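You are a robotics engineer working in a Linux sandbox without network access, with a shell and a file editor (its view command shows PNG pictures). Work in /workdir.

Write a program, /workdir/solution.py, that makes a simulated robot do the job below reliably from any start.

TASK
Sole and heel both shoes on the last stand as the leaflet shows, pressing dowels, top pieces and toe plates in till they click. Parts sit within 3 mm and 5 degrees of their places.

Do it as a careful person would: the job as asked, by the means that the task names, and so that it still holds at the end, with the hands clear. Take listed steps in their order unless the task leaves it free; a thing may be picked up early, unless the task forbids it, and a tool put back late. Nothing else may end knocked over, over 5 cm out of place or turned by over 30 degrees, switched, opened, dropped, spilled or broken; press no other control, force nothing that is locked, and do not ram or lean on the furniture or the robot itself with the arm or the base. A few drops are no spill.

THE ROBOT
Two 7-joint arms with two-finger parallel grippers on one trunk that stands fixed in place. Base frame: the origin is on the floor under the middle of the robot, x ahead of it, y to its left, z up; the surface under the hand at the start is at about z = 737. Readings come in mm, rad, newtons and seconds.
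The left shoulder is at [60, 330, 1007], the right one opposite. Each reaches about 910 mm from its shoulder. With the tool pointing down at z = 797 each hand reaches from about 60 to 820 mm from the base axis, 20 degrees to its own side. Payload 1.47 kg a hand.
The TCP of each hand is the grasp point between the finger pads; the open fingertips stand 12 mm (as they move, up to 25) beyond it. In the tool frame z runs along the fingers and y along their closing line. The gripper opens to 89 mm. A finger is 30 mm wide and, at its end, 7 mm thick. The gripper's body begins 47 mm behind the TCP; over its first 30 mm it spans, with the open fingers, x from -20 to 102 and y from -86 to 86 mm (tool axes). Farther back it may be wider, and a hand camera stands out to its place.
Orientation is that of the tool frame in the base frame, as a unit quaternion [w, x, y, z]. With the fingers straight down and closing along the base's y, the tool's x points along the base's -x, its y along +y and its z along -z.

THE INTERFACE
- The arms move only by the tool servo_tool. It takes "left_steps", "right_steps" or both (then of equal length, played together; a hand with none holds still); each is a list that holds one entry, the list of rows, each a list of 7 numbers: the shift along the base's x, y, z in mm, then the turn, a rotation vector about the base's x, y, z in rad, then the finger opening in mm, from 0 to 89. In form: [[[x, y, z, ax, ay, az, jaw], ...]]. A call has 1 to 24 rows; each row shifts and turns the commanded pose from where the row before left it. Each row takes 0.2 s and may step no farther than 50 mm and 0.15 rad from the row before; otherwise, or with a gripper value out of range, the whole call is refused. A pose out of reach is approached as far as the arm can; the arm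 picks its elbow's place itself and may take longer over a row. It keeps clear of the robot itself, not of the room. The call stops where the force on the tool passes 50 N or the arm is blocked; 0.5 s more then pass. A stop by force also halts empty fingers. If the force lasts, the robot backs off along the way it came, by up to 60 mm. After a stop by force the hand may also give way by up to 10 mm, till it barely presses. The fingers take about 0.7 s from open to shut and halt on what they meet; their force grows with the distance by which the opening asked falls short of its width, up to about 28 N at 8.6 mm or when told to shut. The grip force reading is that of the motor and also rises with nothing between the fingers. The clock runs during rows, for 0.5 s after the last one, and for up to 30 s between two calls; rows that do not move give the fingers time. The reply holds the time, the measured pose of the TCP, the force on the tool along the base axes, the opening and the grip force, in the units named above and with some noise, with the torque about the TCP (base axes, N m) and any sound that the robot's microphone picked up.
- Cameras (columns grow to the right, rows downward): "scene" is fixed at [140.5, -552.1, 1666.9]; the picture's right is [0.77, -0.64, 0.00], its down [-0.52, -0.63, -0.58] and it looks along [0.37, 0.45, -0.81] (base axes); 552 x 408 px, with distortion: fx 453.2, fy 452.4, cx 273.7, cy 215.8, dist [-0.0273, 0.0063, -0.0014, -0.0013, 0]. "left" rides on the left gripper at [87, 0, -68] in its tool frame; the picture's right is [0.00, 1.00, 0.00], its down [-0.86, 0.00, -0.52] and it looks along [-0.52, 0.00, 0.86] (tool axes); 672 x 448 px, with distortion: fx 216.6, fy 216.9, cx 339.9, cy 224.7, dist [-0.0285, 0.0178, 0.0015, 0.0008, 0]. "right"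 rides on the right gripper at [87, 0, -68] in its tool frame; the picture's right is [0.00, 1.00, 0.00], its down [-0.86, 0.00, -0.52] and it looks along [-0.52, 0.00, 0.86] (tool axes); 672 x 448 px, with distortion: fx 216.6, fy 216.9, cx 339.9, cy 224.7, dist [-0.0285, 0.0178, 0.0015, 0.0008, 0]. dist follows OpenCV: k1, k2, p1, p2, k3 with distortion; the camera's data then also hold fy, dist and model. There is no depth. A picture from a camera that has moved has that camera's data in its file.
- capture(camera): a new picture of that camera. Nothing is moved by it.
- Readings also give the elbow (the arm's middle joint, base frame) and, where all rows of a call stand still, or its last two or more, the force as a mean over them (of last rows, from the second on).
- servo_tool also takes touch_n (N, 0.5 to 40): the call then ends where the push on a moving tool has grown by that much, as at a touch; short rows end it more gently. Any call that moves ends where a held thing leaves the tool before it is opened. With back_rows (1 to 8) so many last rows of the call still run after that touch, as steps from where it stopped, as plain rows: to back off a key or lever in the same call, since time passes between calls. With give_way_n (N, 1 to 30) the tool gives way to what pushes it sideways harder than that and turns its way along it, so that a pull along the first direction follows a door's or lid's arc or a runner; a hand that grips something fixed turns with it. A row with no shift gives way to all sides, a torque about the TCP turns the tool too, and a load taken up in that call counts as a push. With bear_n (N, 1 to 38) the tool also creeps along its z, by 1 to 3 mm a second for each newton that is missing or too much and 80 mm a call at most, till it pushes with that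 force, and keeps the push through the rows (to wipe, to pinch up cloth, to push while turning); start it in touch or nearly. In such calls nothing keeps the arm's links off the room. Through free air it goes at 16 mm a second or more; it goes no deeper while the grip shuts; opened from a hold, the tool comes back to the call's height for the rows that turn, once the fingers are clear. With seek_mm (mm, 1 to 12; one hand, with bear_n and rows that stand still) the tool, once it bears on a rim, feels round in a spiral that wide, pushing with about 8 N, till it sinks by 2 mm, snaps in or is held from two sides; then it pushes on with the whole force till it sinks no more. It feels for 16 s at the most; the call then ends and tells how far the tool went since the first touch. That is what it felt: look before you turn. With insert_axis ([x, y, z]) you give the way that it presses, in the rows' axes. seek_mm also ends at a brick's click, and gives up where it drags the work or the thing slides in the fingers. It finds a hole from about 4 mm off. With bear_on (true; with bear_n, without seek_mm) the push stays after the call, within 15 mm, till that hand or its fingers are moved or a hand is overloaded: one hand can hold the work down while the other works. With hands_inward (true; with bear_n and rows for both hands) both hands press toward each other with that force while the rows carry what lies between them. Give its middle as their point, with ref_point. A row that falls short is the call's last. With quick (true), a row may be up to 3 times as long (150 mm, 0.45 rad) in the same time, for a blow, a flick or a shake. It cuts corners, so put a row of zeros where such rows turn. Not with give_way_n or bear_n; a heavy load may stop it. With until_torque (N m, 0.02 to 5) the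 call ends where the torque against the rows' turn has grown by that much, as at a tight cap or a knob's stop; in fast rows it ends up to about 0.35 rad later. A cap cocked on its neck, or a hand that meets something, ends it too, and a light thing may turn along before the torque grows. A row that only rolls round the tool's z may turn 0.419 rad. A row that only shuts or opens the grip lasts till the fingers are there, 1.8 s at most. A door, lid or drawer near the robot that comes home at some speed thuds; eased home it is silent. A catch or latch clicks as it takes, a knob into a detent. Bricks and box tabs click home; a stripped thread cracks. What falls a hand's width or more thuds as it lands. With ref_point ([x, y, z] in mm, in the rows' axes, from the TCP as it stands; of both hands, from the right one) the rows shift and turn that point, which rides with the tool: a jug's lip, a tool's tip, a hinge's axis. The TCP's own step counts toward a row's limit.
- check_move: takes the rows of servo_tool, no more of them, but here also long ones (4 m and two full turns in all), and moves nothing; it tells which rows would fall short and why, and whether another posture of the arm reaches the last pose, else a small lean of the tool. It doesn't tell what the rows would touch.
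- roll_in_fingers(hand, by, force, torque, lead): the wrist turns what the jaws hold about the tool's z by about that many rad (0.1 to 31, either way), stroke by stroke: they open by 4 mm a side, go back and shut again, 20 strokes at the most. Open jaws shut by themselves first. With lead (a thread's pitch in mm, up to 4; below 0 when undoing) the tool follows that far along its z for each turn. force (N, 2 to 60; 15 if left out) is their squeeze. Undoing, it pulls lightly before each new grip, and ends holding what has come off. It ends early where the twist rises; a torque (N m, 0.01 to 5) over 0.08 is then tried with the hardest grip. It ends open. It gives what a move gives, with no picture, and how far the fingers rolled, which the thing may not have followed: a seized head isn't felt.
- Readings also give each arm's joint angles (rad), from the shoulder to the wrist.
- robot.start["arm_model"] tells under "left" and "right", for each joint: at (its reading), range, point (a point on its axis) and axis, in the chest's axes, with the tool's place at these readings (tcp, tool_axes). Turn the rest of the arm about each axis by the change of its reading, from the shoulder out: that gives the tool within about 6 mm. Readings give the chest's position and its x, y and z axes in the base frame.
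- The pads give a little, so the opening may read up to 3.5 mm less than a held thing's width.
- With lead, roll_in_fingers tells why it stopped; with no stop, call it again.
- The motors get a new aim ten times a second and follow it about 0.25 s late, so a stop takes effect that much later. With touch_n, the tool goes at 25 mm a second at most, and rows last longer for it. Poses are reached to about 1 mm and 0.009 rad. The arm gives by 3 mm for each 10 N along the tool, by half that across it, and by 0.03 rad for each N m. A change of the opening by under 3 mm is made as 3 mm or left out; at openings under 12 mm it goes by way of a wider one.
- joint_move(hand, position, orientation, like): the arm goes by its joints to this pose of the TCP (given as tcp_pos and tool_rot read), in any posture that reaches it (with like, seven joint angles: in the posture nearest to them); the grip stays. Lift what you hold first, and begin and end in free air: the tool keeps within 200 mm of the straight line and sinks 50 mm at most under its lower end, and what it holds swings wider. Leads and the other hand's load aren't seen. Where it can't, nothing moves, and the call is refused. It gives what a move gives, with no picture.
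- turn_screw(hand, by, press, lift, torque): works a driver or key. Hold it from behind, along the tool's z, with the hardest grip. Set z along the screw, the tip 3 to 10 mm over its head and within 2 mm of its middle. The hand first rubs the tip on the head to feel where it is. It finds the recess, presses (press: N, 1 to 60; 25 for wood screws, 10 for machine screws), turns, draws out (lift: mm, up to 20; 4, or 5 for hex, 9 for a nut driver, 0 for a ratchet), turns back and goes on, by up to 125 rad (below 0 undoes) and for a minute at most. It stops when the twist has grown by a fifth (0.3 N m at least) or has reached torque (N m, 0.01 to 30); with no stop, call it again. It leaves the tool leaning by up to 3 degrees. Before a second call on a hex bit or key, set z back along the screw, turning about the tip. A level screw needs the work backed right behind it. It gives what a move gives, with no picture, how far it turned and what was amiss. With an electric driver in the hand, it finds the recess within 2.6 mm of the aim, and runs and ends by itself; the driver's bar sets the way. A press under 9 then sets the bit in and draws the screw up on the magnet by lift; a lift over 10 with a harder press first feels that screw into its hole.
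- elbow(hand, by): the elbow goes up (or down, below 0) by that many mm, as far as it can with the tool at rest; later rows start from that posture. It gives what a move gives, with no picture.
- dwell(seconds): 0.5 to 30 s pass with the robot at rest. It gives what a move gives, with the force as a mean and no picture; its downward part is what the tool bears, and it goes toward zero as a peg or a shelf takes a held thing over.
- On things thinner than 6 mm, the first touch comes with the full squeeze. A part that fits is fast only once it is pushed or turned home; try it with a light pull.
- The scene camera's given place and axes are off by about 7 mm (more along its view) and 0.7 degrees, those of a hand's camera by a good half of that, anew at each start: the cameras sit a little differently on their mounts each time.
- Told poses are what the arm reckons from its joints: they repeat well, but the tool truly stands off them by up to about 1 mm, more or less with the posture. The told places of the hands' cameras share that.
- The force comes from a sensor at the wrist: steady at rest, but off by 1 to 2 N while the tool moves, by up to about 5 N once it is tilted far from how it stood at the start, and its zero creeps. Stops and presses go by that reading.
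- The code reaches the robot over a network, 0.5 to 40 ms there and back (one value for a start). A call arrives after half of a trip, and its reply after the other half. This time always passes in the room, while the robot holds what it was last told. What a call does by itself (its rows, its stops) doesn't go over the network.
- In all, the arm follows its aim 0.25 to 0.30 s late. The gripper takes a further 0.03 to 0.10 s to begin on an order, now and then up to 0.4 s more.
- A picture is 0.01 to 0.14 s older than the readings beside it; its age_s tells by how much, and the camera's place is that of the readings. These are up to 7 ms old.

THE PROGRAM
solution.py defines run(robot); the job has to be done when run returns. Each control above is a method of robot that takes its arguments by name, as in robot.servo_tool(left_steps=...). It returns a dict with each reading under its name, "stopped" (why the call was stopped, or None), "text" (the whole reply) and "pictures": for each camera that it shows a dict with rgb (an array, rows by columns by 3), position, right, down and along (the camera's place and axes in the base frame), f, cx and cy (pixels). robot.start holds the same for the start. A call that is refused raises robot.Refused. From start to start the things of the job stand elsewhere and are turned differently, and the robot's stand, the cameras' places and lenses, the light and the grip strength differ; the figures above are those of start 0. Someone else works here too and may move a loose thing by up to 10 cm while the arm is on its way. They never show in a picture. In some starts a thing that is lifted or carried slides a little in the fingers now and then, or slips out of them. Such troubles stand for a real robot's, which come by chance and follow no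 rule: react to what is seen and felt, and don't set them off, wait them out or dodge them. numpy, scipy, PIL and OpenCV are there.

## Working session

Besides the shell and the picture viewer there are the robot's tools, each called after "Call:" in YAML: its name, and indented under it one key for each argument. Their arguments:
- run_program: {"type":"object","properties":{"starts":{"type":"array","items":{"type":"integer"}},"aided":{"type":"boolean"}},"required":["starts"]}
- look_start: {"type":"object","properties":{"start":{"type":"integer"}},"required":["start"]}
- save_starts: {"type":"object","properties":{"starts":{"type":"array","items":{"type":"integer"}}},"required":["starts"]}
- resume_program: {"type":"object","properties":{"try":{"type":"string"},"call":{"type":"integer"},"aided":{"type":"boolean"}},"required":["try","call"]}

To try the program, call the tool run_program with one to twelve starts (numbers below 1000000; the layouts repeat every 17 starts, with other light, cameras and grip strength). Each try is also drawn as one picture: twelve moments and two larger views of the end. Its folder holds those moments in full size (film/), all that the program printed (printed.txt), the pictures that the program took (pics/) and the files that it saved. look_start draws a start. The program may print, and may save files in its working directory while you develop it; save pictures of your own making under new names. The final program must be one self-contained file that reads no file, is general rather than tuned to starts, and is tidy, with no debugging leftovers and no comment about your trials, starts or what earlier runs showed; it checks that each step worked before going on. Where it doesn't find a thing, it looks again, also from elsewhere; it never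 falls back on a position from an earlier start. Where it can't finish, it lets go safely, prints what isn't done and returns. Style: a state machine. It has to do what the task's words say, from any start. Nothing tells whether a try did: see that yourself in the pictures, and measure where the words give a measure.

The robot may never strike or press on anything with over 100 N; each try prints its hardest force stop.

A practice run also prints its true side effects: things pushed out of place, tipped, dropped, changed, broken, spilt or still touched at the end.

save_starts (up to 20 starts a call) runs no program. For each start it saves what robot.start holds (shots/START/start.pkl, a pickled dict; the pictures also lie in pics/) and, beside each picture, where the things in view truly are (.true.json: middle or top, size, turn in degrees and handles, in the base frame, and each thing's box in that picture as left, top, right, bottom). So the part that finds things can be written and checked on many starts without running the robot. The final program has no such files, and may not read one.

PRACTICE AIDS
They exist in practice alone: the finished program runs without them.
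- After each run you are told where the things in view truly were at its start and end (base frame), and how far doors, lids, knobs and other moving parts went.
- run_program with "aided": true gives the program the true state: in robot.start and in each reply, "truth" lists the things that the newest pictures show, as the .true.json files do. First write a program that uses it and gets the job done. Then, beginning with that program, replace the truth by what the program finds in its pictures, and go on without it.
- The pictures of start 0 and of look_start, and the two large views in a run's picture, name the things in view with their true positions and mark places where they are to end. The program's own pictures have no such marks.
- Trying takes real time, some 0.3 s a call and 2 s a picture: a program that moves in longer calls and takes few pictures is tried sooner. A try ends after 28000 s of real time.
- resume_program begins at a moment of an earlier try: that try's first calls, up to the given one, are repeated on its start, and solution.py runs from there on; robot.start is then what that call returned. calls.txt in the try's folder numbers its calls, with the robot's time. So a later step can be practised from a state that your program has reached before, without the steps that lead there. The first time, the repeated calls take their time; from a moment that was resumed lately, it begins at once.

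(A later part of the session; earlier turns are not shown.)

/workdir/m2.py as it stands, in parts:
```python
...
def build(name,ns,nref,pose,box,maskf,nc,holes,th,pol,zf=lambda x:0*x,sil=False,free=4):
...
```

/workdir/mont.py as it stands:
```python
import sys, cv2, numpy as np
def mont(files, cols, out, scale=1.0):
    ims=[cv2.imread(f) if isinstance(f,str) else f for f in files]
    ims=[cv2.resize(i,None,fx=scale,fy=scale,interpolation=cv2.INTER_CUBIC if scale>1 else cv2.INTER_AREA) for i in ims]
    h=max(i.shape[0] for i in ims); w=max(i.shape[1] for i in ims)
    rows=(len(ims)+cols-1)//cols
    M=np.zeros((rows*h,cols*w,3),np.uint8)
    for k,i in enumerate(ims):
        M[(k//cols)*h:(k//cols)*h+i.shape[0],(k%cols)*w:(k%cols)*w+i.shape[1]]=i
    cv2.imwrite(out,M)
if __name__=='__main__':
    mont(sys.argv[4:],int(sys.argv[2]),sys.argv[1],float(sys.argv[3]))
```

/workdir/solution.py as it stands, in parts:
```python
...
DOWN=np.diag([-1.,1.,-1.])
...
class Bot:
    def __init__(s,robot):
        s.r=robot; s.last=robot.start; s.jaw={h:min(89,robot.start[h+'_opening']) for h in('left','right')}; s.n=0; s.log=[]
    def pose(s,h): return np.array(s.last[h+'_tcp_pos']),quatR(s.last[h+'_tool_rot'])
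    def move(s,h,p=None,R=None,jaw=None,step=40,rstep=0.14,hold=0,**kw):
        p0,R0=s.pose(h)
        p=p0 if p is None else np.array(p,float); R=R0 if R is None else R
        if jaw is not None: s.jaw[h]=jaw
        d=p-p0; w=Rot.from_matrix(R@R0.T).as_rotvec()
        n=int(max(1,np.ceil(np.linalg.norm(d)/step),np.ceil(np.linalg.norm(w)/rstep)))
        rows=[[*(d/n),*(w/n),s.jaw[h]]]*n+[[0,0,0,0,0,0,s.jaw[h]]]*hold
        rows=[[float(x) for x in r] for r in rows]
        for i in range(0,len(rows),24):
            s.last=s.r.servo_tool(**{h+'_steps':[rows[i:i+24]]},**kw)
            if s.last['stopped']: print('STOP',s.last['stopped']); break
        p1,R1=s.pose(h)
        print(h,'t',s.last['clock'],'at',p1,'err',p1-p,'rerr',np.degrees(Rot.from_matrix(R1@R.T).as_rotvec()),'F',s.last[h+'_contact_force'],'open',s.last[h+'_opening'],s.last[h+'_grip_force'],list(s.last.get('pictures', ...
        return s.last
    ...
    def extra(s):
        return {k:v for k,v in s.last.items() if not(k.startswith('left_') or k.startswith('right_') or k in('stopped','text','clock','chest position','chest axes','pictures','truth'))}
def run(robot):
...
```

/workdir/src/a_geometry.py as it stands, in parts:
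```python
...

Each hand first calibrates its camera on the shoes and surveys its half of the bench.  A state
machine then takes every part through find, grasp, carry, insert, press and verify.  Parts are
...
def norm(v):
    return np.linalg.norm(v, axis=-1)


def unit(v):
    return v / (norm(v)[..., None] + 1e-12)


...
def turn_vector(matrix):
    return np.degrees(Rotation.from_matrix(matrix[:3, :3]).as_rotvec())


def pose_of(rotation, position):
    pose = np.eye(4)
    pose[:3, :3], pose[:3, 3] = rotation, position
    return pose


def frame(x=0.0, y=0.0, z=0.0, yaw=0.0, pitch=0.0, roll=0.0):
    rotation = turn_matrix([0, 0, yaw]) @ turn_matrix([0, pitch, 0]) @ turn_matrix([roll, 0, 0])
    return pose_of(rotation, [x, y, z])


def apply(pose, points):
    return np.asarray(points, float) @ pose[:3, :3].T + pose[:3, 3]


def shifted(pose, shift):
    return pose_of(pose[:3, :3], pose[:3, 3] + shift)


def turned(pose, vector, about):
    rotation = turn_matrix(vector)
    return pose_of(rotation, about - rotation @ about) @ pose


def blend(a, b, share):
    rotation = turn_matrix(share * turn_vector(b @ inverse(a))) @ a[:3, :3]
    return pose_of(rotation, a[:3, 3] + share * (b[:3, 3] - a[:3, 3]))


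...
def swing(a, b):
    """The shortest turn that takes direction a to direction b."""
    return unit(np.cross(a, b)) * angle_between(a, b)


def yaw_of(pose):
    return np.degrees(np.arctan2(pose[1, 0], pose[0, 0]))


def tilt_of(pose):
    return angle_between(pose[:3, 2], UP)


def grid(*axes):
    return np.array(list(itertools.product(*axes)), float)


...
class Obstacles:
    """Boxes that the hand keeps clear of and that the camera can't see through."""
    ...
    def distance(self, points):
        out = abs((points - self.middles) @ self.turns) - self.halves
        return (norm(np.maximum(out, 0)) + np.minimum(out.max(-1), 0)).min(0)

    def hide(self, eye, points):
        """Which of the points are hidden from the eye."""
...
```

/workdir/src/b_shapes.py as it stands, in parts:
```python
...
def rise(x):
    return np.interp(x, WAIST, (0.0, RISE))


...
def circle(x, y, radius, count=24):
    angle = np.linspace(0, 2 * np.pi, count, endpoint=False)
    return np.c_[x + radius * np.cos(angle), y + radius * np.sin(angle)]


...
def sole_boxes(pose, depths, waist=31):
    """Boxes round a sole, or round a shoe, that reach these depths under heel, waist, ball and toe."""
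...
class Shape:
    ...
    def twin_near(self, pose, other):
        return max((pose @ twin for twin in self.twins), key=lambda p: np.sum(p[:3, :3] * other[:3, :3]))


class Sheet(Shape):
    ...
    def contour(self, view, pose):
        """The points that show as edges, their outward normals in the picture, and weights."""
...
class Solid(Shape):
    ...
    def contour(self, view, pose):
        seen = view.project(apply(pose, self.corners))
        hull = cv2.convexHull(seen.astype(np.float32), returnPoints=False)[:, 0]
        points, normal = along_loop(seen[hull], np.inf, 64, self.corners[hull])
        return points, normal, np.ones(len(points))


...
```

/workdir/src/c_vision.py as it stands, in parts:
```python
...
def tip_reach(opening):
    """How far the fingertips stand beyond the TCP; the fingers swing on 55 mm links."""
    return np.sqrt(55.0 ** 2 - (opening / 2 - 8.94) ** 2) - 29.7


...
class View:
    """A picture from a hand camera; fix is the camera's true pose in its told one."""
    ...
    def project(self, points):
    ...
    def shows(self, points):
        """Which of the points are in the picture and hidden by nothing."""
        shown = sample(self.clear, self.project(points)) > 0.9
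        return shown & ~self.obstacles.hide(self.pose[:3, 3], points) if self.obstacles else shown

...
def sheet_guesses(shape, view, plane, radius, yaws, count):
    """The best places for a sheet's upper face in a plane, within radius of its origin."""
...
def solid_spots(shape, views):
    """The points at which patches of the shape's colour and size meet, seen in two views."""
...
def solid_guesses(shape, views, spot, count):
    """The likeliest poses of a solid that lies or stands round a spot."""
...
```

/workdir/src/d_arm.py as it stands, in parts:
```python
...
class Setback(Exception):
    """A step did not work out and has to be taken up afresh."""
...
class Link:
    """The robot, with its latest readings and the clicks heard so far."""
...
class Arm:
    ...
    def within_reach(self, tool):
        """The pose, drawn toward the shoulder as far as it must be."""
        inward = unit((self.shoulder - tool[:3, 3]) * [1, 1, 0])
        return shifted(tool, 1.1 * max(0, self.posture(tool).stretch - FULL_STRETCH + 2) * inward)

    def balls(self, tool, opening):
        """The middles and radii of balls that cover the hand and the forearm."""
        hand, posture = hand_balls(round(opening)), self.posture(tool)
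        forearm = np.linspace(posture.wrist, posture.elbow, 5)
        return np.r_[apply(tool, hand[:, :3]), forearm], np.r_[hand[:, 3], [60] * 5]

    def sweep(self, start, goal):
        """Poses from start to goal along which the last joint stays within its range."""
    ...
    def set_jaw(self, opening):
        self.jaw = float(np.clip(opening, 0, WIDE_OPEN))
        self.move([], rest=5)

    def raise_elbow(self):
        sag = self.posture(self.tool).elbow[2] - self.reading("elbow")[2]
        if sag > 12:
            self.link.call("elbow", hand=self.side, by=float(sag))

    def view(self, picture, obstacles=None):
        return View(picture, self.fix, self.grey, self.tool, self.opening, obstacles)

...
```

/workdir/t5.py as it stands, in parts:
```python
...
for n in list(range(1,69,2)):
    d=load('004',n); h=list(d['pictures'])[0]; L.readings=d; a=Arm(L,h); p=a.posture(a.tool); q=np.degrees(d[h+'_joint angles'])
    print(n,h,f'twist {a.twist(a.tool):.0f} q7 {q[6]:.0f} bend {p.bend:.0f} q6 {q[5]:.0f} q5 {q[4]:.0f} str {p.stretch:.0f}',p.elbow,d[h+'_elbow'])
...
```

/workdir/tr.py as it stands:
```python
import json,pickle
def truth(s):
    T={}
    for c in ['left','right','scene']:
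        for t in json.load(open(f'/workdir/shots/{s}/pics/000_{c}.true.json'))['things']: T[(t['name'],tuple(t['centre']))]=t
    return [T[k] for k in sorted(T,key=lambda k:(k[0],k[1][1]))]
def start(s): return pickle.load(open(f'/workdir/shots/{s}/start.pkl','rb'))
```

View /workdir/v/a.png

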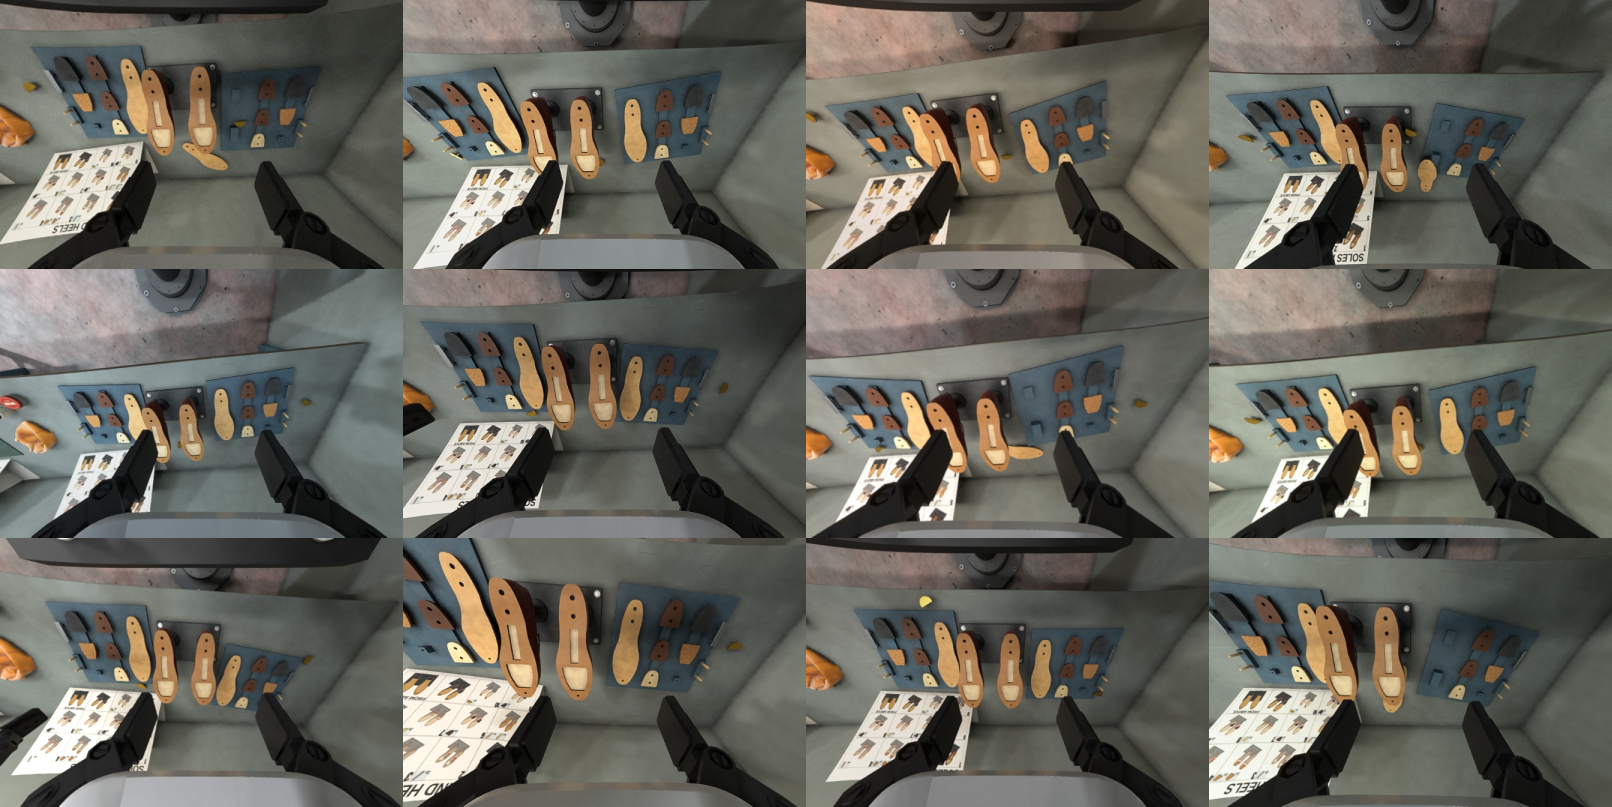

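```bash
cd /workdir && cat > src/e_bench.py <<'EOF'
# ---------------------------------------------------------------- the bench, and planning on it

LEANS = (0, 8, -8, 16, -16, 24, -24, 32, -32, 40, -40, 48, -48, 56, -56)

# A way to hold a part: the arm, the grip, the tool's pose in the part's axes, the opening with
# which to come and go, and the part's pose where it is picked and where it is put.
Hold = namedtuple("Hold", "cost arm grip tool opening pick put")


class Part:
    def __init__(self, shape, pose):
        self.shape, self.pose = shape, pose

    @property
    def centre(self):
        return self.shape.centre(self.pose)


def shoe_on(stand, side):
    return stand @ frame(y=-MIRROR[side] * SHOE_SPACING / 2)


class Bench:
    """Where things are, as far as they have been seen."""

    def __init__(self, stand):
        self.stand, self.leaflet, self.mats = stand, None, {}
        self.loose, self.fitted = [], []

    @property
    def level(self):
        return self.stand[2, 3] - SHOE_HEIGHT

    def boxes(self):
        foot = self.stand @ frame(z=-SHOE_HEIGHT)
        boxes = [box(foot, (-200, -1000, 0), (800, 1000, -200)), box(foot, (-28, -107, 0), (118, 107, 10))]
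        for side in MIRROR:
            shoe = shoe_on(self.stand, side)
            boxes += sole_boxes(shoe, (80, 84, 72, 50))
            boxes += [box(shoe, (-24, -37, -10), (125, 37, -72)), box(shoe, (15, -26, -70), (70, 26, -120))]
        for side, mat in self.mats.items():
            boxes += MAT.boxes(mat) + [box(mat, (x0, MIRROR[side] * y0, 0), (x1, MIRROR[side] * y1, z))
                                       for x0, x1, y0, y1, z in MAT_FITTINGS]
        if self.leaflet is not None:
            boxes.append(box(self.leaflet, LEAFLET.low - 12 * UP, LEAFLET.high))
        return boxes + [b for part in self.fitted for b in part.shape.boxes(part.pose)]

    def fixtures(self):
        return Obstacles(self.boxes())

    def obstacles(self, but=None):
        return Obstacles(self.boxes() + [b for part in self.loose if part is not but
                                         for b in part.shape.boxes(part.pose)])

    def locate(self, shape, views, near, radius):
        """The things of a shape that a pair of views shows round a point, the surest first."""
        sightings = []
        if isinstance(shape, Solid):
            for spot in solid_spots(shape, views):
                if norm((spot - near)[:2]) < radius and -8 < spot[2] - self.level < 180:
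                    sightings += [fit(shape, views, guess, [6, 6, 6, 12, 12, 12], 3)
                                  for guess in solid_guesses(shape, views, spot, 4)]
        else:
            plane = frame(*near[:2], near[2] + shape.thick / 2)
            for view in views:
                for guess in sheet_guesses(shape, view, plane, radius, np.arange(0, 360, 10), 3):
                    guess = fit(shape, [view], guess, [15, 15, 12, 4, 4, 15], shape.radius / 8 + 2).pose
                    sightings.append(fit(shape, views, guess, [15] * 6, 5))
        found = []
        for sighting in sorted(sightings, key=lambda s: -s.quality):
            part = Part(shape, sighting.pose)
            if sighting.quality > 0.78 and sighting.seen > 0.4 and all(
                    norm(part.centre - other.centre) > 20 for other in found):
                found.append(part)
        return found


def clearance(arm, tool, opening, obstacles, load=None):
    """The least gap between the obstacles and the hand with its load (points in the tool's axes)."""
    middles, radii = arm.balls(tool, opening)
    gap = (obstacles.distance(middles) - radii).min()
    return gap if load is None else min(gap, obstacles.distance(apply(tool, load)).min())


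def route(arm, goal, obstacles, load):
    """Poses that take the tool to the goal, by the lowest way that clears the obstacles."""

    def gap(pose):
        return clearance(arm, pose, arm.jaw, obstacles, load)

    def margin(poses):
        """How much room is to spare along a path; less is asked for near its ends."""
        spare = np.inf
        for a, b in zip(poses, poses[1:]):
            for share in np.linspace(0, 1, int(norm(b[:3, 3] - a[:3, 3]) / 15) + 2)[1:]:
                pose = blend(a, b, share)
                asked = min(room + 0.08 * norm(pose[:3, 3] - end[:3, 3]) for end, room in ends)
                spare = min(spare, gap(pose) - min(asked, 14))
        return spare

    def way_out(pose):
        """The pose, or the nearest one beside it, from which the hand can rise."""
        shifts = [np.zeros(3)] + [apply(frame(yaw=yaw), (far, 0, 5)) for far in (25, 55, 90, 140)
                                  for yaw in range(0, 360, 45)]
        for shift in shifts:
            beside = shifted(pose, shift)
            if margin([pose, beside, raised(beside, pose[2, 3] + 200)]) > -14:
                return beside
        return pose

    def raised(pose, z):
        return arm.within_reach(shifted(pose, (z - pose[2, 3]) * UP))

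    start = arm.tool
    ends = [(end, min(gap(end), 6) - 2) for end in (start, goal)]
    best = arm.sweep(start, goal)
    spare = margin([start] + best)
    if spare < 0:
        first, last = way_out(start), way_out(goal)
        for z in max(start[2, 3], goal[2, 3]) + np.arange(0, 280, 25):
            over = raised(first, z)
            path = [first, over] + arm.sweep(over, raised(last, z)) + [last, goal]
            best, spare = max((best, spare), (path, margin([start] + path)), key=lambda p: p[1])
            if spare >= 0:
                break
    return best


def viewpoint(arm, point, eye, obstacles):
    """The easiest pose of the tool in which its camera looks at a point from about eye."""
    choices = []
    for yaw, off, lift in itertools.product(range(0, 360, 30), (12, 28, 42), (0, 50, 100)):
        tool = frame(yaw=yaw) @ DOWN
        sight = apply(tool @ frame(pitch=-off), UP)
        tool = turned(tool, swing(sight, point - eye - lift * UP), np.zeros(3))
        wanted = shifted(tool, eye + lift * UP - apply(tool, CAMERA))
        tool = arm.within_reach(wanted)
        cost = (arm.strain(tool) + 0.5 * (off + lift + norm(tool[:3, 3] - wanted[:3, 3]))
                + 0.3 * (180 - tilt_of(tool)) + 0.05 * abs(arm.twist(tool) - arm.twist(arm.tool)))
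        choices.append((cost, tool))
    for cost, tool in sorted(choices, key=lambda c: c[0]):
        if cost < np.inf and clearance(arm, tool, WIDE_OPEN, obstacles) > 20:
            return tool
    return None


@functools.lru_cache(maxsize=None)
def tool_on(grip, thick, flip, lean):
    """The tool's pose in a part's axes for a grip, leaning about the closing line."""
    rotation = frame(pitch=lean) @ DOWN
    pad = apply(rotation, grid(np.arange(-15, 15.1), (0,), tip_reach(grip.width) - np.arange(0, 38, 0.5)))
    depth = pad[:, 2].min() + grip.bite - pad[:, 2]
    middle = pad[(depth > 0) & (depth < thick), 0].mean()
    face = frame(*grip.at, pitch=grip.pitch) @ frame(yaw=grip.yaw - 90 + flip)
    return face @ shifted(rotation, [-middle, 0, -grip.bite - pad[:, 2].min()])


def plan_hold(arms, part, puts, obstacles):
    """The easiest way to pick a part up and bring it to one of the poses puts, or None."""

    def easiest(arm, poses, tool, openings):
        choices = [(np.inf, None)]
        for pose in poses:
            tilt = 180 - tilt_of(pose @ tool)
            strain = arm.strain(pose @ tool) if tilt < 66 else np.inf
            if strain < np.inf:
                gap = min(clearance(arm, pose @ tool, opening, obstacles) for opening in openings)
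                above = clearance(arm, pose @ tool @ frame(z=-12), openings[0], obstacles)
                if gap > -2.0:
                    choices.append((strain + 0.3 * tilt + 4 * max(0, 8 - above), pose))
        return min(choices, key=lambda c: c[0])

    shape, holds = part.shape, []
    picks, puts = ([pose @ twin for pose in poses for twin in shape.twins] for poses in ([part.pose], puts))
    for arm, grip, flip, lean in itertools.product(arms, shape.grips, (0, 180), LEANS):
        tool = tool_on(grip, shape.thick, flip, lean)
        openings = min(grip.width + 13, WIDE_OPEN), grip.width
        pick_cost, pick = easiest(arm, picks, tool, openings)
        if pick is not None:
            put_cost, put = easiest(arm, puts, tool, openings)
            if put is not None:
                cost = grip.cost + 0.6 * abs(lean) + pick_cost + put_cost
                holds.append(Hold(cost, arm, grip, tool, openings[0], pick, put))
    return min(holds, key=lambda hold: hold.cost, default=None)


EOF
cat > src/f_job.py <<'EOF'
# ---------------------------------------------------------------- the job

# A step of the leaflet on one shoe: the part's place in the shoe's axes, how far it slides along
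# its z to get there, and whether it has to click.
Step = namedtuple("Step", "side shape place entry clicks")


def leaflet_steps():
    """Every step, on both shoes before the next; the shoes take turns to be first."""

    def stages(side):
        toe = frame(TOE_HOLE[0], MIRROR[side] * TOE_HOLE[1], RISE + 9)
        return [[Step(side, SHANK, frame(87, 0, rise(87), pitch=-SLOPE), 3.5, False)],
                [Step(side, CORKS[side], frame(z=RISE), 4.0, False)],
                [Step(side, DOWEL, frame(x, 0, 8), 12.0, True) for x in DOWEL_HOLES],
                [Step(side, SOLES[side], frame(z=5), 28.0, False)],
                [Step(side, DARK_LIFT, frame(z=11), 23.0, False)],
                [Step(side, PALE_LIFT, frame(z=17), 17.0, False)],
                [Step(side, DARK_LIFT, frame(z=23), 11.0, False)],
                [Step(side, TOP_PIECE, frame(z=32), 5.0, True)],
                [Step(side, TOE_PLATE, toe, 12.0, True)]]

    steps = []
    for number, (right, left) in enumerate(zip(stages("right"), stages("left"))):
        steps += left + right if number % 2 else right + left
    return steps


class Job:
    """The state machine: each state is a method that returns the next state."""

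    def __init__(self, robot):
        self.link = Link(robot)
        self.arms = {side: Arm(self.link, side) for side in ("left", "right")}
        self.steps = leaflet_steps()
        self.bench = self.arm = self.part = self.hold = None
        self.held = None                  # the pose of the part in the tool's axes
        self.attempts = 0

    def run(self, state):
        while state:
            try:
                state = state()
            except Setback as setback:
                print("Setback:", setback)
                state = self.recover

    # -- helpers

    @property
    def step(self):
        return self.steps[0]

    def travel(self, goal, arm=None):
        arm = arm or self.arm
        carrying = arm is self.arm and self.held is not None
        load = apply(self.held, self.part.shape.cloud[::3]) if carrying else None
        path = route(arm, goal, self.bench.obstacles(self.part if carrying else None), load)
        stopped = arm.move(path, rest=1)
        if stopped:
            raise Setback(stopped)

    def park(self, arm):
        self.travel(frame(*arm.shoulder[:2] + [310, 0], self.bench.level + 290) @ DOWN, arm)
        arm.raise_elbow()

    def use(self, arm):
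        if self.arm not in (None, arm):
            self.park(self.arm)
        self.arm = arm

    def look(self):
        return self.arm.look(self.bench.fixtures())

    def scan(self, point, distance, direction=UP):
        """Two views of a point from either side of a direction, or none where the arm can't."""
        arm = self.arm
        aside = unit(np.cross(UP, point - arm.shoulder + 1e4 * direction))
        tools = [viewpoint(arm, point, point + distance * unit(direction + way * aside),
                           self.bench.obstacles()) for way in (-0.25, 0.25)]
        if any(tool is None for tool in tools):
            return []
        arm.jaw, views = WIDE_OPEN, []
        for tool in sorted(tools, key=lambda t: norm(t[:3, 3] - arm.tool[:3, 3])):
            self.travel(tool)
            views.append(self.look())
        return views

    def note_parts(self, shapes, views, near, radius):
        for shape in shapes:
            for part in self.bench.locate(shape, views, near, radius):
                known = self.bench.loose + self.bench.fitted
                if all(norm(part.centre - other.centre) > 12 for other in known):
                    self.bench.loose.append(part)

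    def seat(self, arm):
        return shoe_on(arm.stand, self.step.side) @ self.step.place

    # -- states

    def find_stand(self):
        sightings = []
        for side, arm in self.arms.items():
            view = arm.view(self.link.robot.start["pictures"][side])
            plane = frame(550, 0, arm.shoulder[2] - 140)
            sightings += [fit(STAND, [view], guess, [20, 20, 15, 0.7, 0.7, 8], 14)
                          for guess in sheet_guesses(STAND, view, plane, 330, np.arange(0, 360, 6), 2)]
        best = max(sightings, key=lambda s: s.quality)
        self.bench = Bench(frame(*best.pose[:3, 3], yaw_of(best.pose)))
        self.park(self.arms["right"])
        return self.calibrate

    def calibrate(self):
        arm = next(arm for arm in self.arms.values() if arm.stand is None)
        self.use(arm)
        stand, sightings = self.bench.stand, []
        point = apply(shoe_on(stand, arm.side), (70, MIRROR[arm.side] * 30, 0))
        bearing = np.degrees(np.arctan2(*(point - arm.shoulder)[1::-1]))
        for twist, pitch, roll in ((100, 0, 0), (0, -25, 0), (-100, -20, 0), (0, 10, 0)):
            tool = frame(yaw=bearing + MIRROR[arm.side] * twist, pitch=pitch, roll=roll) @ DOWN
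            self.travel(arm.within_reach(shifted(tool, point - apply(tool, (10, 0, 125)))))
            view = arm.look()
            seen = fit(STAND, [view], stand, [15, 15, 15, 1, 1, 3], 16)
            seen = fit(STAND, [view], seen.pose, [15, 15, 15, 1, 1, 3], 5)
            if seen.quality > 0.7:
                sightings.append((view, seen.pose))
        arm.fix, stand = calibrate(sightings, arm.fix, stand, None)
        self.bench.stand = stand
        arm.jaw = 0.0
        touch = frame(*apply(shoe_on(stand, arm.side), (15, 0, tip_reach(0))), bearing) @ DOWN
        self.travel(shifted(touch, 9 * UP))
        arm.move([shifted(touch, -8 * UP)], step=1.2, touch_n=3)
        arm.fix, arm.stand = calibrate(sightings, arm.fix, stand, arm.tool[2, 3] - tip_reach(0))
        self.bench.stand = arm.stand
        arm.move([shifted(arm.tool, 40 * UP)])
        return self.survey

    def survey(self):
        side, bench = self.arm.side, self.bench
        point = apply(bench.stand, (120, -MIRROR[side] * 290, RAIL_HEIGHT - SHOE_HEIGHT))
        views = self.scan(point, 290)
        plane = frame(*point[:2], bench.level + MAT_HEIGHT, yaw_of(bench.stand))
        mats = [fit(MAT, views, guess, [20, 20, 1, 0.2, 0.2, 8], 14)
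                for guess in sheet_guesses(MAT, views[0], plane, 160, np.arange(-40, 41, 4), 1)]
        if mats and mats[0].quality > 0.5:
            bench.mats[side] = mats[0].pose
        self.note_parts(dict.fromkeys(s.shape for s in self.steps if s.side == side), views, point, 330)
        return self.find if all(arm.stand is not None for arm in self.arms.values()) else self.calibrate

    def find(self):
        seat = self.seat(self.arms[self.step.side])
        shoulder = self.arms[self.step.side].shoulder
        parts = [part for part in self.bench.loose if part.shape is self.step.shape]
        if not parts:
            print("not found", self.step.shape.name)
            return self.next_step
        self.part = min(parts, key=lambda part: norm(part.centre - shoulder))
        return self.plan

    def plan(self):
        entry = self.seat(self.arms[self.step.side]) @ frame(z=min(self.step.entry, 7) - 1)
        self.hold = plan_hold(self.arms.values(), self.part, [entry], self.bench.obstacles(self.part))
        if self.hold is None:
            print("no hold", self.step.shape.name)
            return self.next_step
        self.part.pose = self.hold.pick
        self.use(self.hold.arm)
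        return self.approach

    def approach(self):
        arm, hold, part = self.arm, self.hold, self.part
        arm.jaw = hold.opening
        grasp = part.pose @ hold.tool
        lookouts = [arm.within_reach(grasp @ frame(x, 0, z))
                    for x, z in ((-60, -60), (-60, -100), (-30, -70), (0, -70), (0, -45))]
        self.travel(max(lookouts, key=lambda tool: (
            arm.strain(tool) < np.inf, min(10, clearance(arm, tool, arm.jaw, self.bench.obstacles())))))
        views = [self.look()]
        seen = fit(part.shape, views, part.pose, [5, 5, 3, 4, 4, 8], 5)
        if seen.quality < 0.6:
            raise Setback("the part is not where it was")
        self.travel(arm.within_reach(seen.pose @ hold.tool @ frame(z=-hold.grip.bite - 14)))
        views.append(self.look())
        seen = fit(part.shape, views, seen.pose, [5, 5, 5, 4, 4, 8], 3)
        if seen.quality < 0.6:
            raise Setback("the part is not where it was")
        part.pose = seen.pose
        return self.grasp

    def grasp(self):
        arm, hold = self.arm, self.hold
        grasp = self.part.pose @ hold.tool
        for back in (5, 1.5, 0):
            if arm.move([grasp @ frame(z=-back)], step=5, touch_n=6):
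                break
        self.held = inverse(arm.tool) @ self.part.pose
        arm.set_jaw(hold.grip.width - 10)
        if abs(arm.opening - hold.grip.width + 1) > 4:
            raise Setback("the grip missed")
        arm.move([shifted(arm.tool, 22 * UP)], step=8)
        return self.carry

    def carry(self):
        seat = self.part.shape.twin_near(self.seat(self.arm), self.hold.put)
        self.normal = self.seat(self.arm)[:3, 2]
        self.travel(self.arm.within_reach(shifted(seat, (self.step.entry + 16) * self.normal) @ inverse(self.held)))
        return self.align

    def landmark(self, view):
        """The shoe's pose as this view shows it."""
        side, stand = self.step.side, self.arm.stand
        if any(part.shape is SOLES[side] for part in self.bench.fitted):
            seen = fit(SOLES[side], [view], shoe_on(stand, side) @ frame(z=5), [1.5, 1.5, 0.6, 0.3, 0.3, 1], 3)
            return seen.pose @ frame(z=-5)
        seen = fit(STAND, [view], stand, [1, 1, 0.6, 0.2, 0.2, 0.3], 3)
        return shoe_on(seen.pose, side)

    def align(self):
        arm, shape = self.arm, self.part.shape
        view = self.look()
        seen = fit(shape, [view], arm.tool @ self.held, [2, 2, 0.6, 1, 3, 3], 4, arm.tool[:3, :3])
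        if seen.quality < 0.5:
            raise Setback("the part is not in the hand")
        self.held = inverse(arm.tool) @ seen.pose
        view.hide([apply(seen.pose, shape.cloud)])
        self.target = shape.twin_near(self.landmark(view) @ self.step.place, self.hold.put)
        return self.insert

    def insert(self):
        arm, step = self.arm, self.step
        goal = self.target @ inverse(self.held)
        for height in (8, 5, 3):
            arm.move([shifted(goal, (step.entry + height) * self.normal)], step=5)
        arm.move([shifted(goal, (step.entry - 3) * self.normal)], step=1, touch_n=8) or \
            arm.move([shifted(goal, -2 * self.normal)], step=2, touch_n=8)
        short = (arm.tool - goal)[:3, 3] @ self.normal
        print("short", short)
        if step.entry > 4.5 and short > step.entry - 2.5:
            arm.move([], rest=3, bear_n=12, seek_mm=3, insert_axis=(-self.normal).tolist())
            print("short", (arm.tool - goal)[:3, 3] @ self.normal)
        return self.release

    def release(self):
        arm = self.arm
        self.part.pose = arm.tool @ self.held
        arm.set_jaw(self.hold.opening)
        self.held = None
        arm.move([arm.within_reach(shifted(arm.tool, (self.hold.grip.bite + 22) * UP))], step=10, rest=1)
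        return self.press if self.step.clicks else self.verify

    def press(self):
        arm, shape = self.arm, self.part.shape
        top = apply(self.target, shape.middle) + shape.thick / 2 * UP
        arm.jaw = 0.0
        tool = pose_of(arm.tool[:3, :3], top - tip_reach(0) * arm.tool[:3, 2])
        arm.move([shifted(tool, (self.step.entry + 8) * UP)], rest=4)
        arm.move([shifted(tool, -5 * UP)], step=2, touch_n=3)
        print("before", (arm.tool - tool)[2, 3])
        arm.move([shifted(tool, -18 * UP)], step=1.3, touch_n=40)
        print("after", (arm.tool - tool)[2, 3])
        arm.jaw = 0.0
        arm.move([shifted(tool, 45 * UP)])
        arm.set_jaw(70)
        return self.verify

    def verify(self):
        shape, view = self.part.shape, self.look()
        seen = fit(shape, [view], self.target, [3, 3, 2, 3, 3, 4], 4)
        view.hide([apply(seen.pose, shape.cloud)])
        target = shape.twin_near(self.landmark(view) @ self.step.place, seen.pose)
        print("verify", shape.name, self.step.side, round(seen.quality, 2), shape.centre(seen.pose) - shape.centre(target),
              turn_vector(seen.pose @ inverse(target)))
        self.part.pose = self.seat(self.arm)
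        self.bench.loose.remove(self.part)
        self.bench.fitted.append(self.part)
        return self.next_step

    def next_step(self):
        self.steps.pop(0)
        self.attempts = 0
        return self.find if self.steps else self.finish

    def recover(self):
        self.held = None
        self.arm.set_jaw(self.arm.opening + 13)
        return self.next_step

    def finish(self):
        self.park(self.arm)
        return None


def run(robot):
    job = Job(robot)
    job.run(job.find_stand)
EOF
cat > dbg.py <<'EOF'


# ================= development only =================
import pickle as _pk, time as _time, os as _os, traceback as _tb, builtins as _bi, io as _io, base64 as _b64, zlib as _zl
np.set_printoptions(precision=2, suppress=True, linewidth=220)
_LOG = open('log.txt', 'w') if not globals().get('OFFLINE') else None
def _log(*a):
    if _LOG: _bi.print(*a, file=_LOG); _LOG.flush()
    else: _bi.print(*a)
def print(*a):
    _log('>>>', *a)
    if _LOG: _bi.print(*a)
_S = dict(calls=0, pics=0, quiet=0, t0=_time.time(), snap=0)
_SHAPES = {f'{k}': v for k, v in list(globals().items()) if isinstance(v, Shape)}
_SHAPES.update({f'SOLE_{k}': v for k, v in SOLES.items()}); _SHAPES.update({f'CORK_{k}': v for k, v in CORKS.items()})
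def _ps(p): return f'{p[:3,3]} yaw {yaw_of(p):.1f} tilt {tilt_of(p):.1f}'
_call = Link.call
def _call2(self, control, **a):
    r = _call(self, control, **a); _S['calls'] += 1
    if control == 'capture':
        _S['pics'] += 1
        if 'truth' in r: _S['truth'] = r['truth']
        return r
    h = a.get('hand') or ('left' if 'left_steps' in a else 'right')
    rows = a.get(h + '_steps', [[]])[0]
    ex = {k: v for k, v in r.items() if not (k.startswith('left_') or k.startswith('right_') or k in ('stopped', 'text', 'clock', 'chest position', 'chest axes', 'pictures', 'truth'))}
    _log(f'   #{_S["calls"]} t{r["clock"]:.0f} {h[0]} {control if control!="servo_tool" else len(rows)}', np.sum(rows, 0)[:3] if rows else '', f'j{rows[-1][6]:.0f}' if rows else '',
         {k: v for k, v in a.items() if 'steps' not in k and k != 'insert_axis'} or '', '->', r[h + '_tcp_pos'], 'F', r[h + '_contact_force'], 'o', r[h + '_opening'], 'g', r[h + '_grip_force'],
         'q567', np.degrees(r[h + '_joint angles'][4:]).round(), (r['stopped'] or '')[:70], ex or '')
    return r
Link.call = _call2
_view = Arm.view
def _view2(self, picture, obstacles=None):
    v = _view(self, picture, obstacles); v.n = _S['pics']
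    if _LOG:
        p = {k: x for k, x in picture.items() if k != 'rgb'}; p['png'] = cv2.imencode('.png', np.ascontiguousarray(picture['rgb'][:, :, ::-1]))[1]
        _pk.dump(dict(picture=p, fix=self.fix, grey=self.grey, tool=self.tool, opening=self.opening, obstacles=obstacles and obstacles.__dict__, truth=_S.get('truth')), open(f'view_{v.n:03d}.pkl', 'wb'))
        _log(f'   view {v.n} {self.side}')
    return v
Arm.view = _view2
_fit = fit
_FITS = []
def fit(shape, views, guess, slack, *a, **k):
    s = _fit(shape, views, guess, slack, *a, **k)
    if not _S['quiet']:
        _log(f'  fit {shape.name} v{[v.n for v in views]} q{s.quality:.2f} s{s.seen:.2f} {_ps(s.pose)} d', shape.centre(s.pose) - shape.centre(guess), turn_vector(s.pose @ inverse(guess)))
        _FITS.append(([k for k, v in _SHAPES.items() if v is shape][0], [v.n for v in views], s.pose))
    return s
_locate = Bench.locate
def _locate2(self, shape, views, *a, **k):
    _S['quiet'] += 1; t = _time.time()
    try: r = _locate(self, shape, views, *a, **k)
    finally: _S['quiet'] -= 1
    _log(f'  locate {shape.name} v{[v.n for v in views]} {_time.time()-t:.1f}s', *[_ps(p.pose) for p in r])
    for p in r: _FITS.append(([k for k, v in _SHAPES.items() if v is shape][0], [v.n for v in views], p.pose))
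    return r
Bench.locate = _locate2
_plan = plan_hold
def plan_hold(*a, **k):
    t = _time.time(); h = _plan(*a, **k)
    _log(f'  plan {_time.time()-t:.1f}s', h and f'{h.arm.side} cost {h.cost:.0f} {h.grip} pick {_ps(h.pick@h.tool)} put {_ps(h.put@h.tool)}')
    return h
_cal = calibrate
def calibrate(*a):
    f, s = _cal(*a); _log('  calibrate', len(a[0]), f[:3, 3], turn_vector(f), _ps(s), a[3]); return f, s
class _P(_pk.Pickler):
    def persistent_id(s, o):
        if isinstance(o, Shape): return ('shape', [k for k, v in _SHAPES.items() if v is o][0])
        if isinstance(o, Link): return ('link', '')
        if isinstance(o, View): return ('none', '')
        if isinstance(o, type) and globals().get(o.__name__) is o: return ('class', o.__name__)
def _unpickle(data, link):
    class U(_pk.Unpickler):
        def persistent_load(s, p): return dict(shape=_SHAPES.get(p[1]), link=link, none=None)[p[0]] if p[0] != 'class' else globals()[p[1]]
    return U(_io.BytesIO(data)).load()
def _wrap(name):
    f = getattr(Job, name)
    def g(self):
        _log(f'== {name} [{20-len(self.steps)}]', self.steps and f'{self.step.shape.name} {self.step.side}', f'call {_S["calls"]} real {_time.time()-_S["t0"]:.0f}')
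        if _LOG and name in ('find', 'plan', 'align', 'insert', 'press', 'verify', 'grasp', 'finish'):
            b = _io.BytesIO(); _P(b).dump((name, self.__dict__)); _SNAPS[_S['calls']] = _zl.compress(b.getvalue())
        if name == 'find' and 20 - len(self.steps) >= CONFIG.get('stop', 99): return None
        if name == 'find' and 20 - len(self.steps) in CONFIG.get('skip', ()):
            self.steps.pop(0); return self.find if self.steps else self.finish
        if name in CONFIG.get('hook', {}): return globals()[CONFIG['hook'][name]](self, f)
        return f(self)
    g.__name__ = name
    setattr(Job, name, g)
_SNAPS = {}
_names = list(Job.__dict__)
for _n in _names[_names.index('find_stand'):]:
    if not _n.startswith('_'): _wrap(_n)
_run = run
def run(robot):
    try:
        if CONFIG.get('snap'):
            link = Link(robot); job = Job.__new__(Job)
            name, job.__dict__ = _unpickle(_zl.decompress(_b64.b64decode(CONFIG['snap'])), link)
            _S['calls'] = CONFIG['call']
            job.run(getattr(job, CONFIG.get('state', name)))
        else: _run(robot)
    except Exception:
        print(_tb.format_exc())
    finally:
        _pk.dump(_FITS, open('fits.pkl', 'wb')); _pk.dump(_SNAPS, open('snaps.pkl', 'wb'))
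        print(f'calls {_S["calls"]} pics {_S["pics"]} real {_time.time()-_S["t0"]:.0f}')
EOF
cat > build.py <<'EOF'
"""build.py clean | build.py "dict(...)" [run call] [extra.py]"""
import sys,glob,pickle,base64
src=''.join(open(f).read() for f in sorted(glob.glob('/workdir/src/*.py')))
if sys.argv[1]!='clean':
    cfg=eval(sys.argv[1]); rest=sys.argv[2:]; extra=''
    if rest and rest[-1].endswith('.py'): extra=open(rest.pop()).read()
    if rest:
        S=pickle.load(open(glob.glob(f'/workdir/runs/{rest[0]}*/snaps.pkl')[0],'rb')); cfg['call']=int(rest[1]); cfg['snap']=base64.b64encode(S[cfg['call']]).decode()
    src+=f'\nCONFIG={cfg!r}\n'+open('/workdir/dbg.py').read()+extra
compile(src,'solution.py','exec'); open('/workdir/solution.py','w').write(src); print(len(src.splitlines()),'lines')
EOF
cat > off.py <<'EOF'
import glob,time,sys,pickle,zlib
OFFLINE=True; CONFIG={}
for f in sorted(glob.glob('/workdir/src/*.py')): exec(compile(open(f).read(),f,'exec'))
exec(compile(open('/workdir/dbg.py').read(),'dbg.py','exec'))
from tr import *
from mont import mont
SH=_SHAPES; ps=_ps; ST=_S; rawfit=_fit
def rd(run): return glob.glob(f'/workdir/runs/{run}*')[0]
def view(run,n):
    d=pickle.load(open(f'{rd(run)}/view_{int(n):03d}.pkl','rb')); p=d['picture']; p['rgb']=cv2.imdecode(p['png'],1)[:,:,::-1]
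    o=None
    if d['obstacles']: o=Obstacles.__new__(Obstacles); o.__dict__=d['obstacles']
    v=View(p,d['fix'],d['grey'],d['tool'],d['opening'],o); v.n=int(n); v.truth=d.get('truth'); return v
def snap(run,call=None):
    S=pickle.load(open(rd(run)+'/snaps.pkl','rb'))
    class R: start=start(0)
    job=Job.__new__(Job); name,job.__dict__=_unpickle(zlib.decompress(S[call if call is not None else min(S)]),Link(R)); return job
def draw(im,v,shape,pose,c=(0,255,0),sc=1,o=(0,0)):
    P=apply(pose,shape.contour(v,pose)[0])
    for p,s in zip(v.project(P),v.shows(P)): cv2.circle(im,tuple(((p+.5-o)*sc-.5).round().astype(int)),0 if sc<2 else 1,c if s else (0,0,255),-1)
def image(v,sc=1): return cv2.resize(np.ascontiguousarray(v.rgb[:,:,::-1].astype(np.uint8)),None,fx=sc,fy=sc,interpolation=cv2.INTER_CUBIC if sc>1 else cv2.INTER_AREA)
if __name__=='__main__':
    # off.py cols scale run:n ...   (suffix - for no overlay)
    cols,sc=int(sys.argv[1]),float(sys.argv[2]); ims=[]
    for a in sys.argv[3:]:
        if ':' in a: run,a=a.split(':')
        v=view(run,a.rstrip('-')); im=image(v,sc)
        if not a.endswith('-'):
            for k,ns,pose in pickle.load(open(rd(run)+'/fits.pkl','rb')):
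                if v.n in ns: draw(im,v,SH[k],pose,(0,255,0),sc)
        cv2.putText(im,f'{run}:{a}',(5,20),0,0.6,(0,255,255),2); ims.append(im)
    mont(ims,cols,'/workdir/v/a.png')
EOF
python3 build.py "dict(stop=8)" && python3 -c "import off"
```

```text
1368 lines
```

Call:
run_program:
  starts: [0]

```text
start 0: the program ran to its end; ended at 75 s after 43 calls; force stops 0; side effects: shoe shank left is still touched; picture: runs/006_start0/film.png
truly, at the start (base frame, mm): steel shank middle [380.0, -387.0, 757.0], turned -3.0 degrees; cork filler middle [451.0, -328.0, 757.0], turned -3.0 degrees; leather sole middle [459.0, -141.0, 765.0], turned -3.0 degrees; dark heel lift middle [352.0, -235.0, 758.0], turned -3.0 degrees; pale heel lift middle [552.0, -246.0, 758.0], turned -3.0 degrees; dark heel lift middle [452.0, -241.0, 758.0], turned -3.0 degrees; steel shank middle [492.0, 453.0, 757.0], turned -5.0 degrees; cork filler middle [554.0, 384.0, 757.0], turned -5.0 degrees; leather sole middle [708.0, 156.0, 757.0], turned 176.0 degrees; dark heel lift middle [442.0, 307.0, 758.0], turned -5.0 degrees; pale heel lift middle [641.0, 288.0, 758.0], turned -5.0 degrees; dark heel lift middle [542.0, 298.0, 758.0], turned -5.0 degrees; heel dowel middle [472.0, -390.0, 766.0], turned -3.0 degrees; heel dowel middle [517.0, -393.0, 766.0], turned -3.0 degrees; rubber top piece middle [347.0, -323.0, 760.0], turned -3.0 degrees; toe plate middle [605.0, -420.0, 742.0], turned -34.0 degrees
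truly, at the end (base frame, mm): steel shank middle [479.0, -25.0, 888.0], turned -4.0 degrees; cork filler middle [451.0, -328.0, 757.0], turned -3.0 degrees; leather sole middle [459.0, -141.0, 765.0], turned -3.0 degrees; dark heel lift middle [352.0, -235.0, 758.0], turned -3.0 degrees; pale heel lift middle [552.0, -246.0, 758.0], turned -3.0 degrees; dark heel lift middle [452.0, -241.0, 758.0], turned -3.0 degrees; steel shank middle [492.0, 453.0, 757.0], turned -5.0 degrees; cork filler middle [554.0, 384.0, 757.0], turned -5.0 degrees; leather sole middle [708.0, 156.0, 757.0], turned 176.0 degrees; dark heel lift middle [442.0, 307.0, 758.0], turned -5.0 degrees; pale heel lift middle [641.0, 288.0, 758.0], turned -5.0 degrees; dark heel lift middle [542.0, 298.0, 758.0], turned -5.0 degrees; heel dowel middle [472.0, -390.0, 766.0], turned -3.0 degrees; heel dowel middle [517.0, -393.0, 766.0], turned -3.0 degrees; rubber top piece middle [347.0, -323.0, 760.0], turned -3.0 degrees; toe plate middle [605.0, -420.0, 742.0], turned -34.0 degrees
Traceback (most recent call last):
  File "solution.py", line 1363, in run
    else: _run(robot)
          ~~~~^^^^^^^
  File "solution.py", line 1260, in run
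    job.run(job.find_stand)
    ~~~~~~~^^^^^^^^^^^^^^^^
  File "solution.py", line 1008, in run
    state = state()
  File "solution.py", line 1348, in g
    return f(self)
  File "solution.py", line 1191, in align
    self.target = shape.twin_near(self.landmark(view) @ self.step.place, self.hold.put)
                                  ~~~~~~~~~~~~~^^^^^^
TypeError: _wrap.<locals>.g() takes 1 positional argument but 2 were given

calls 43 pics 15 real 70
```

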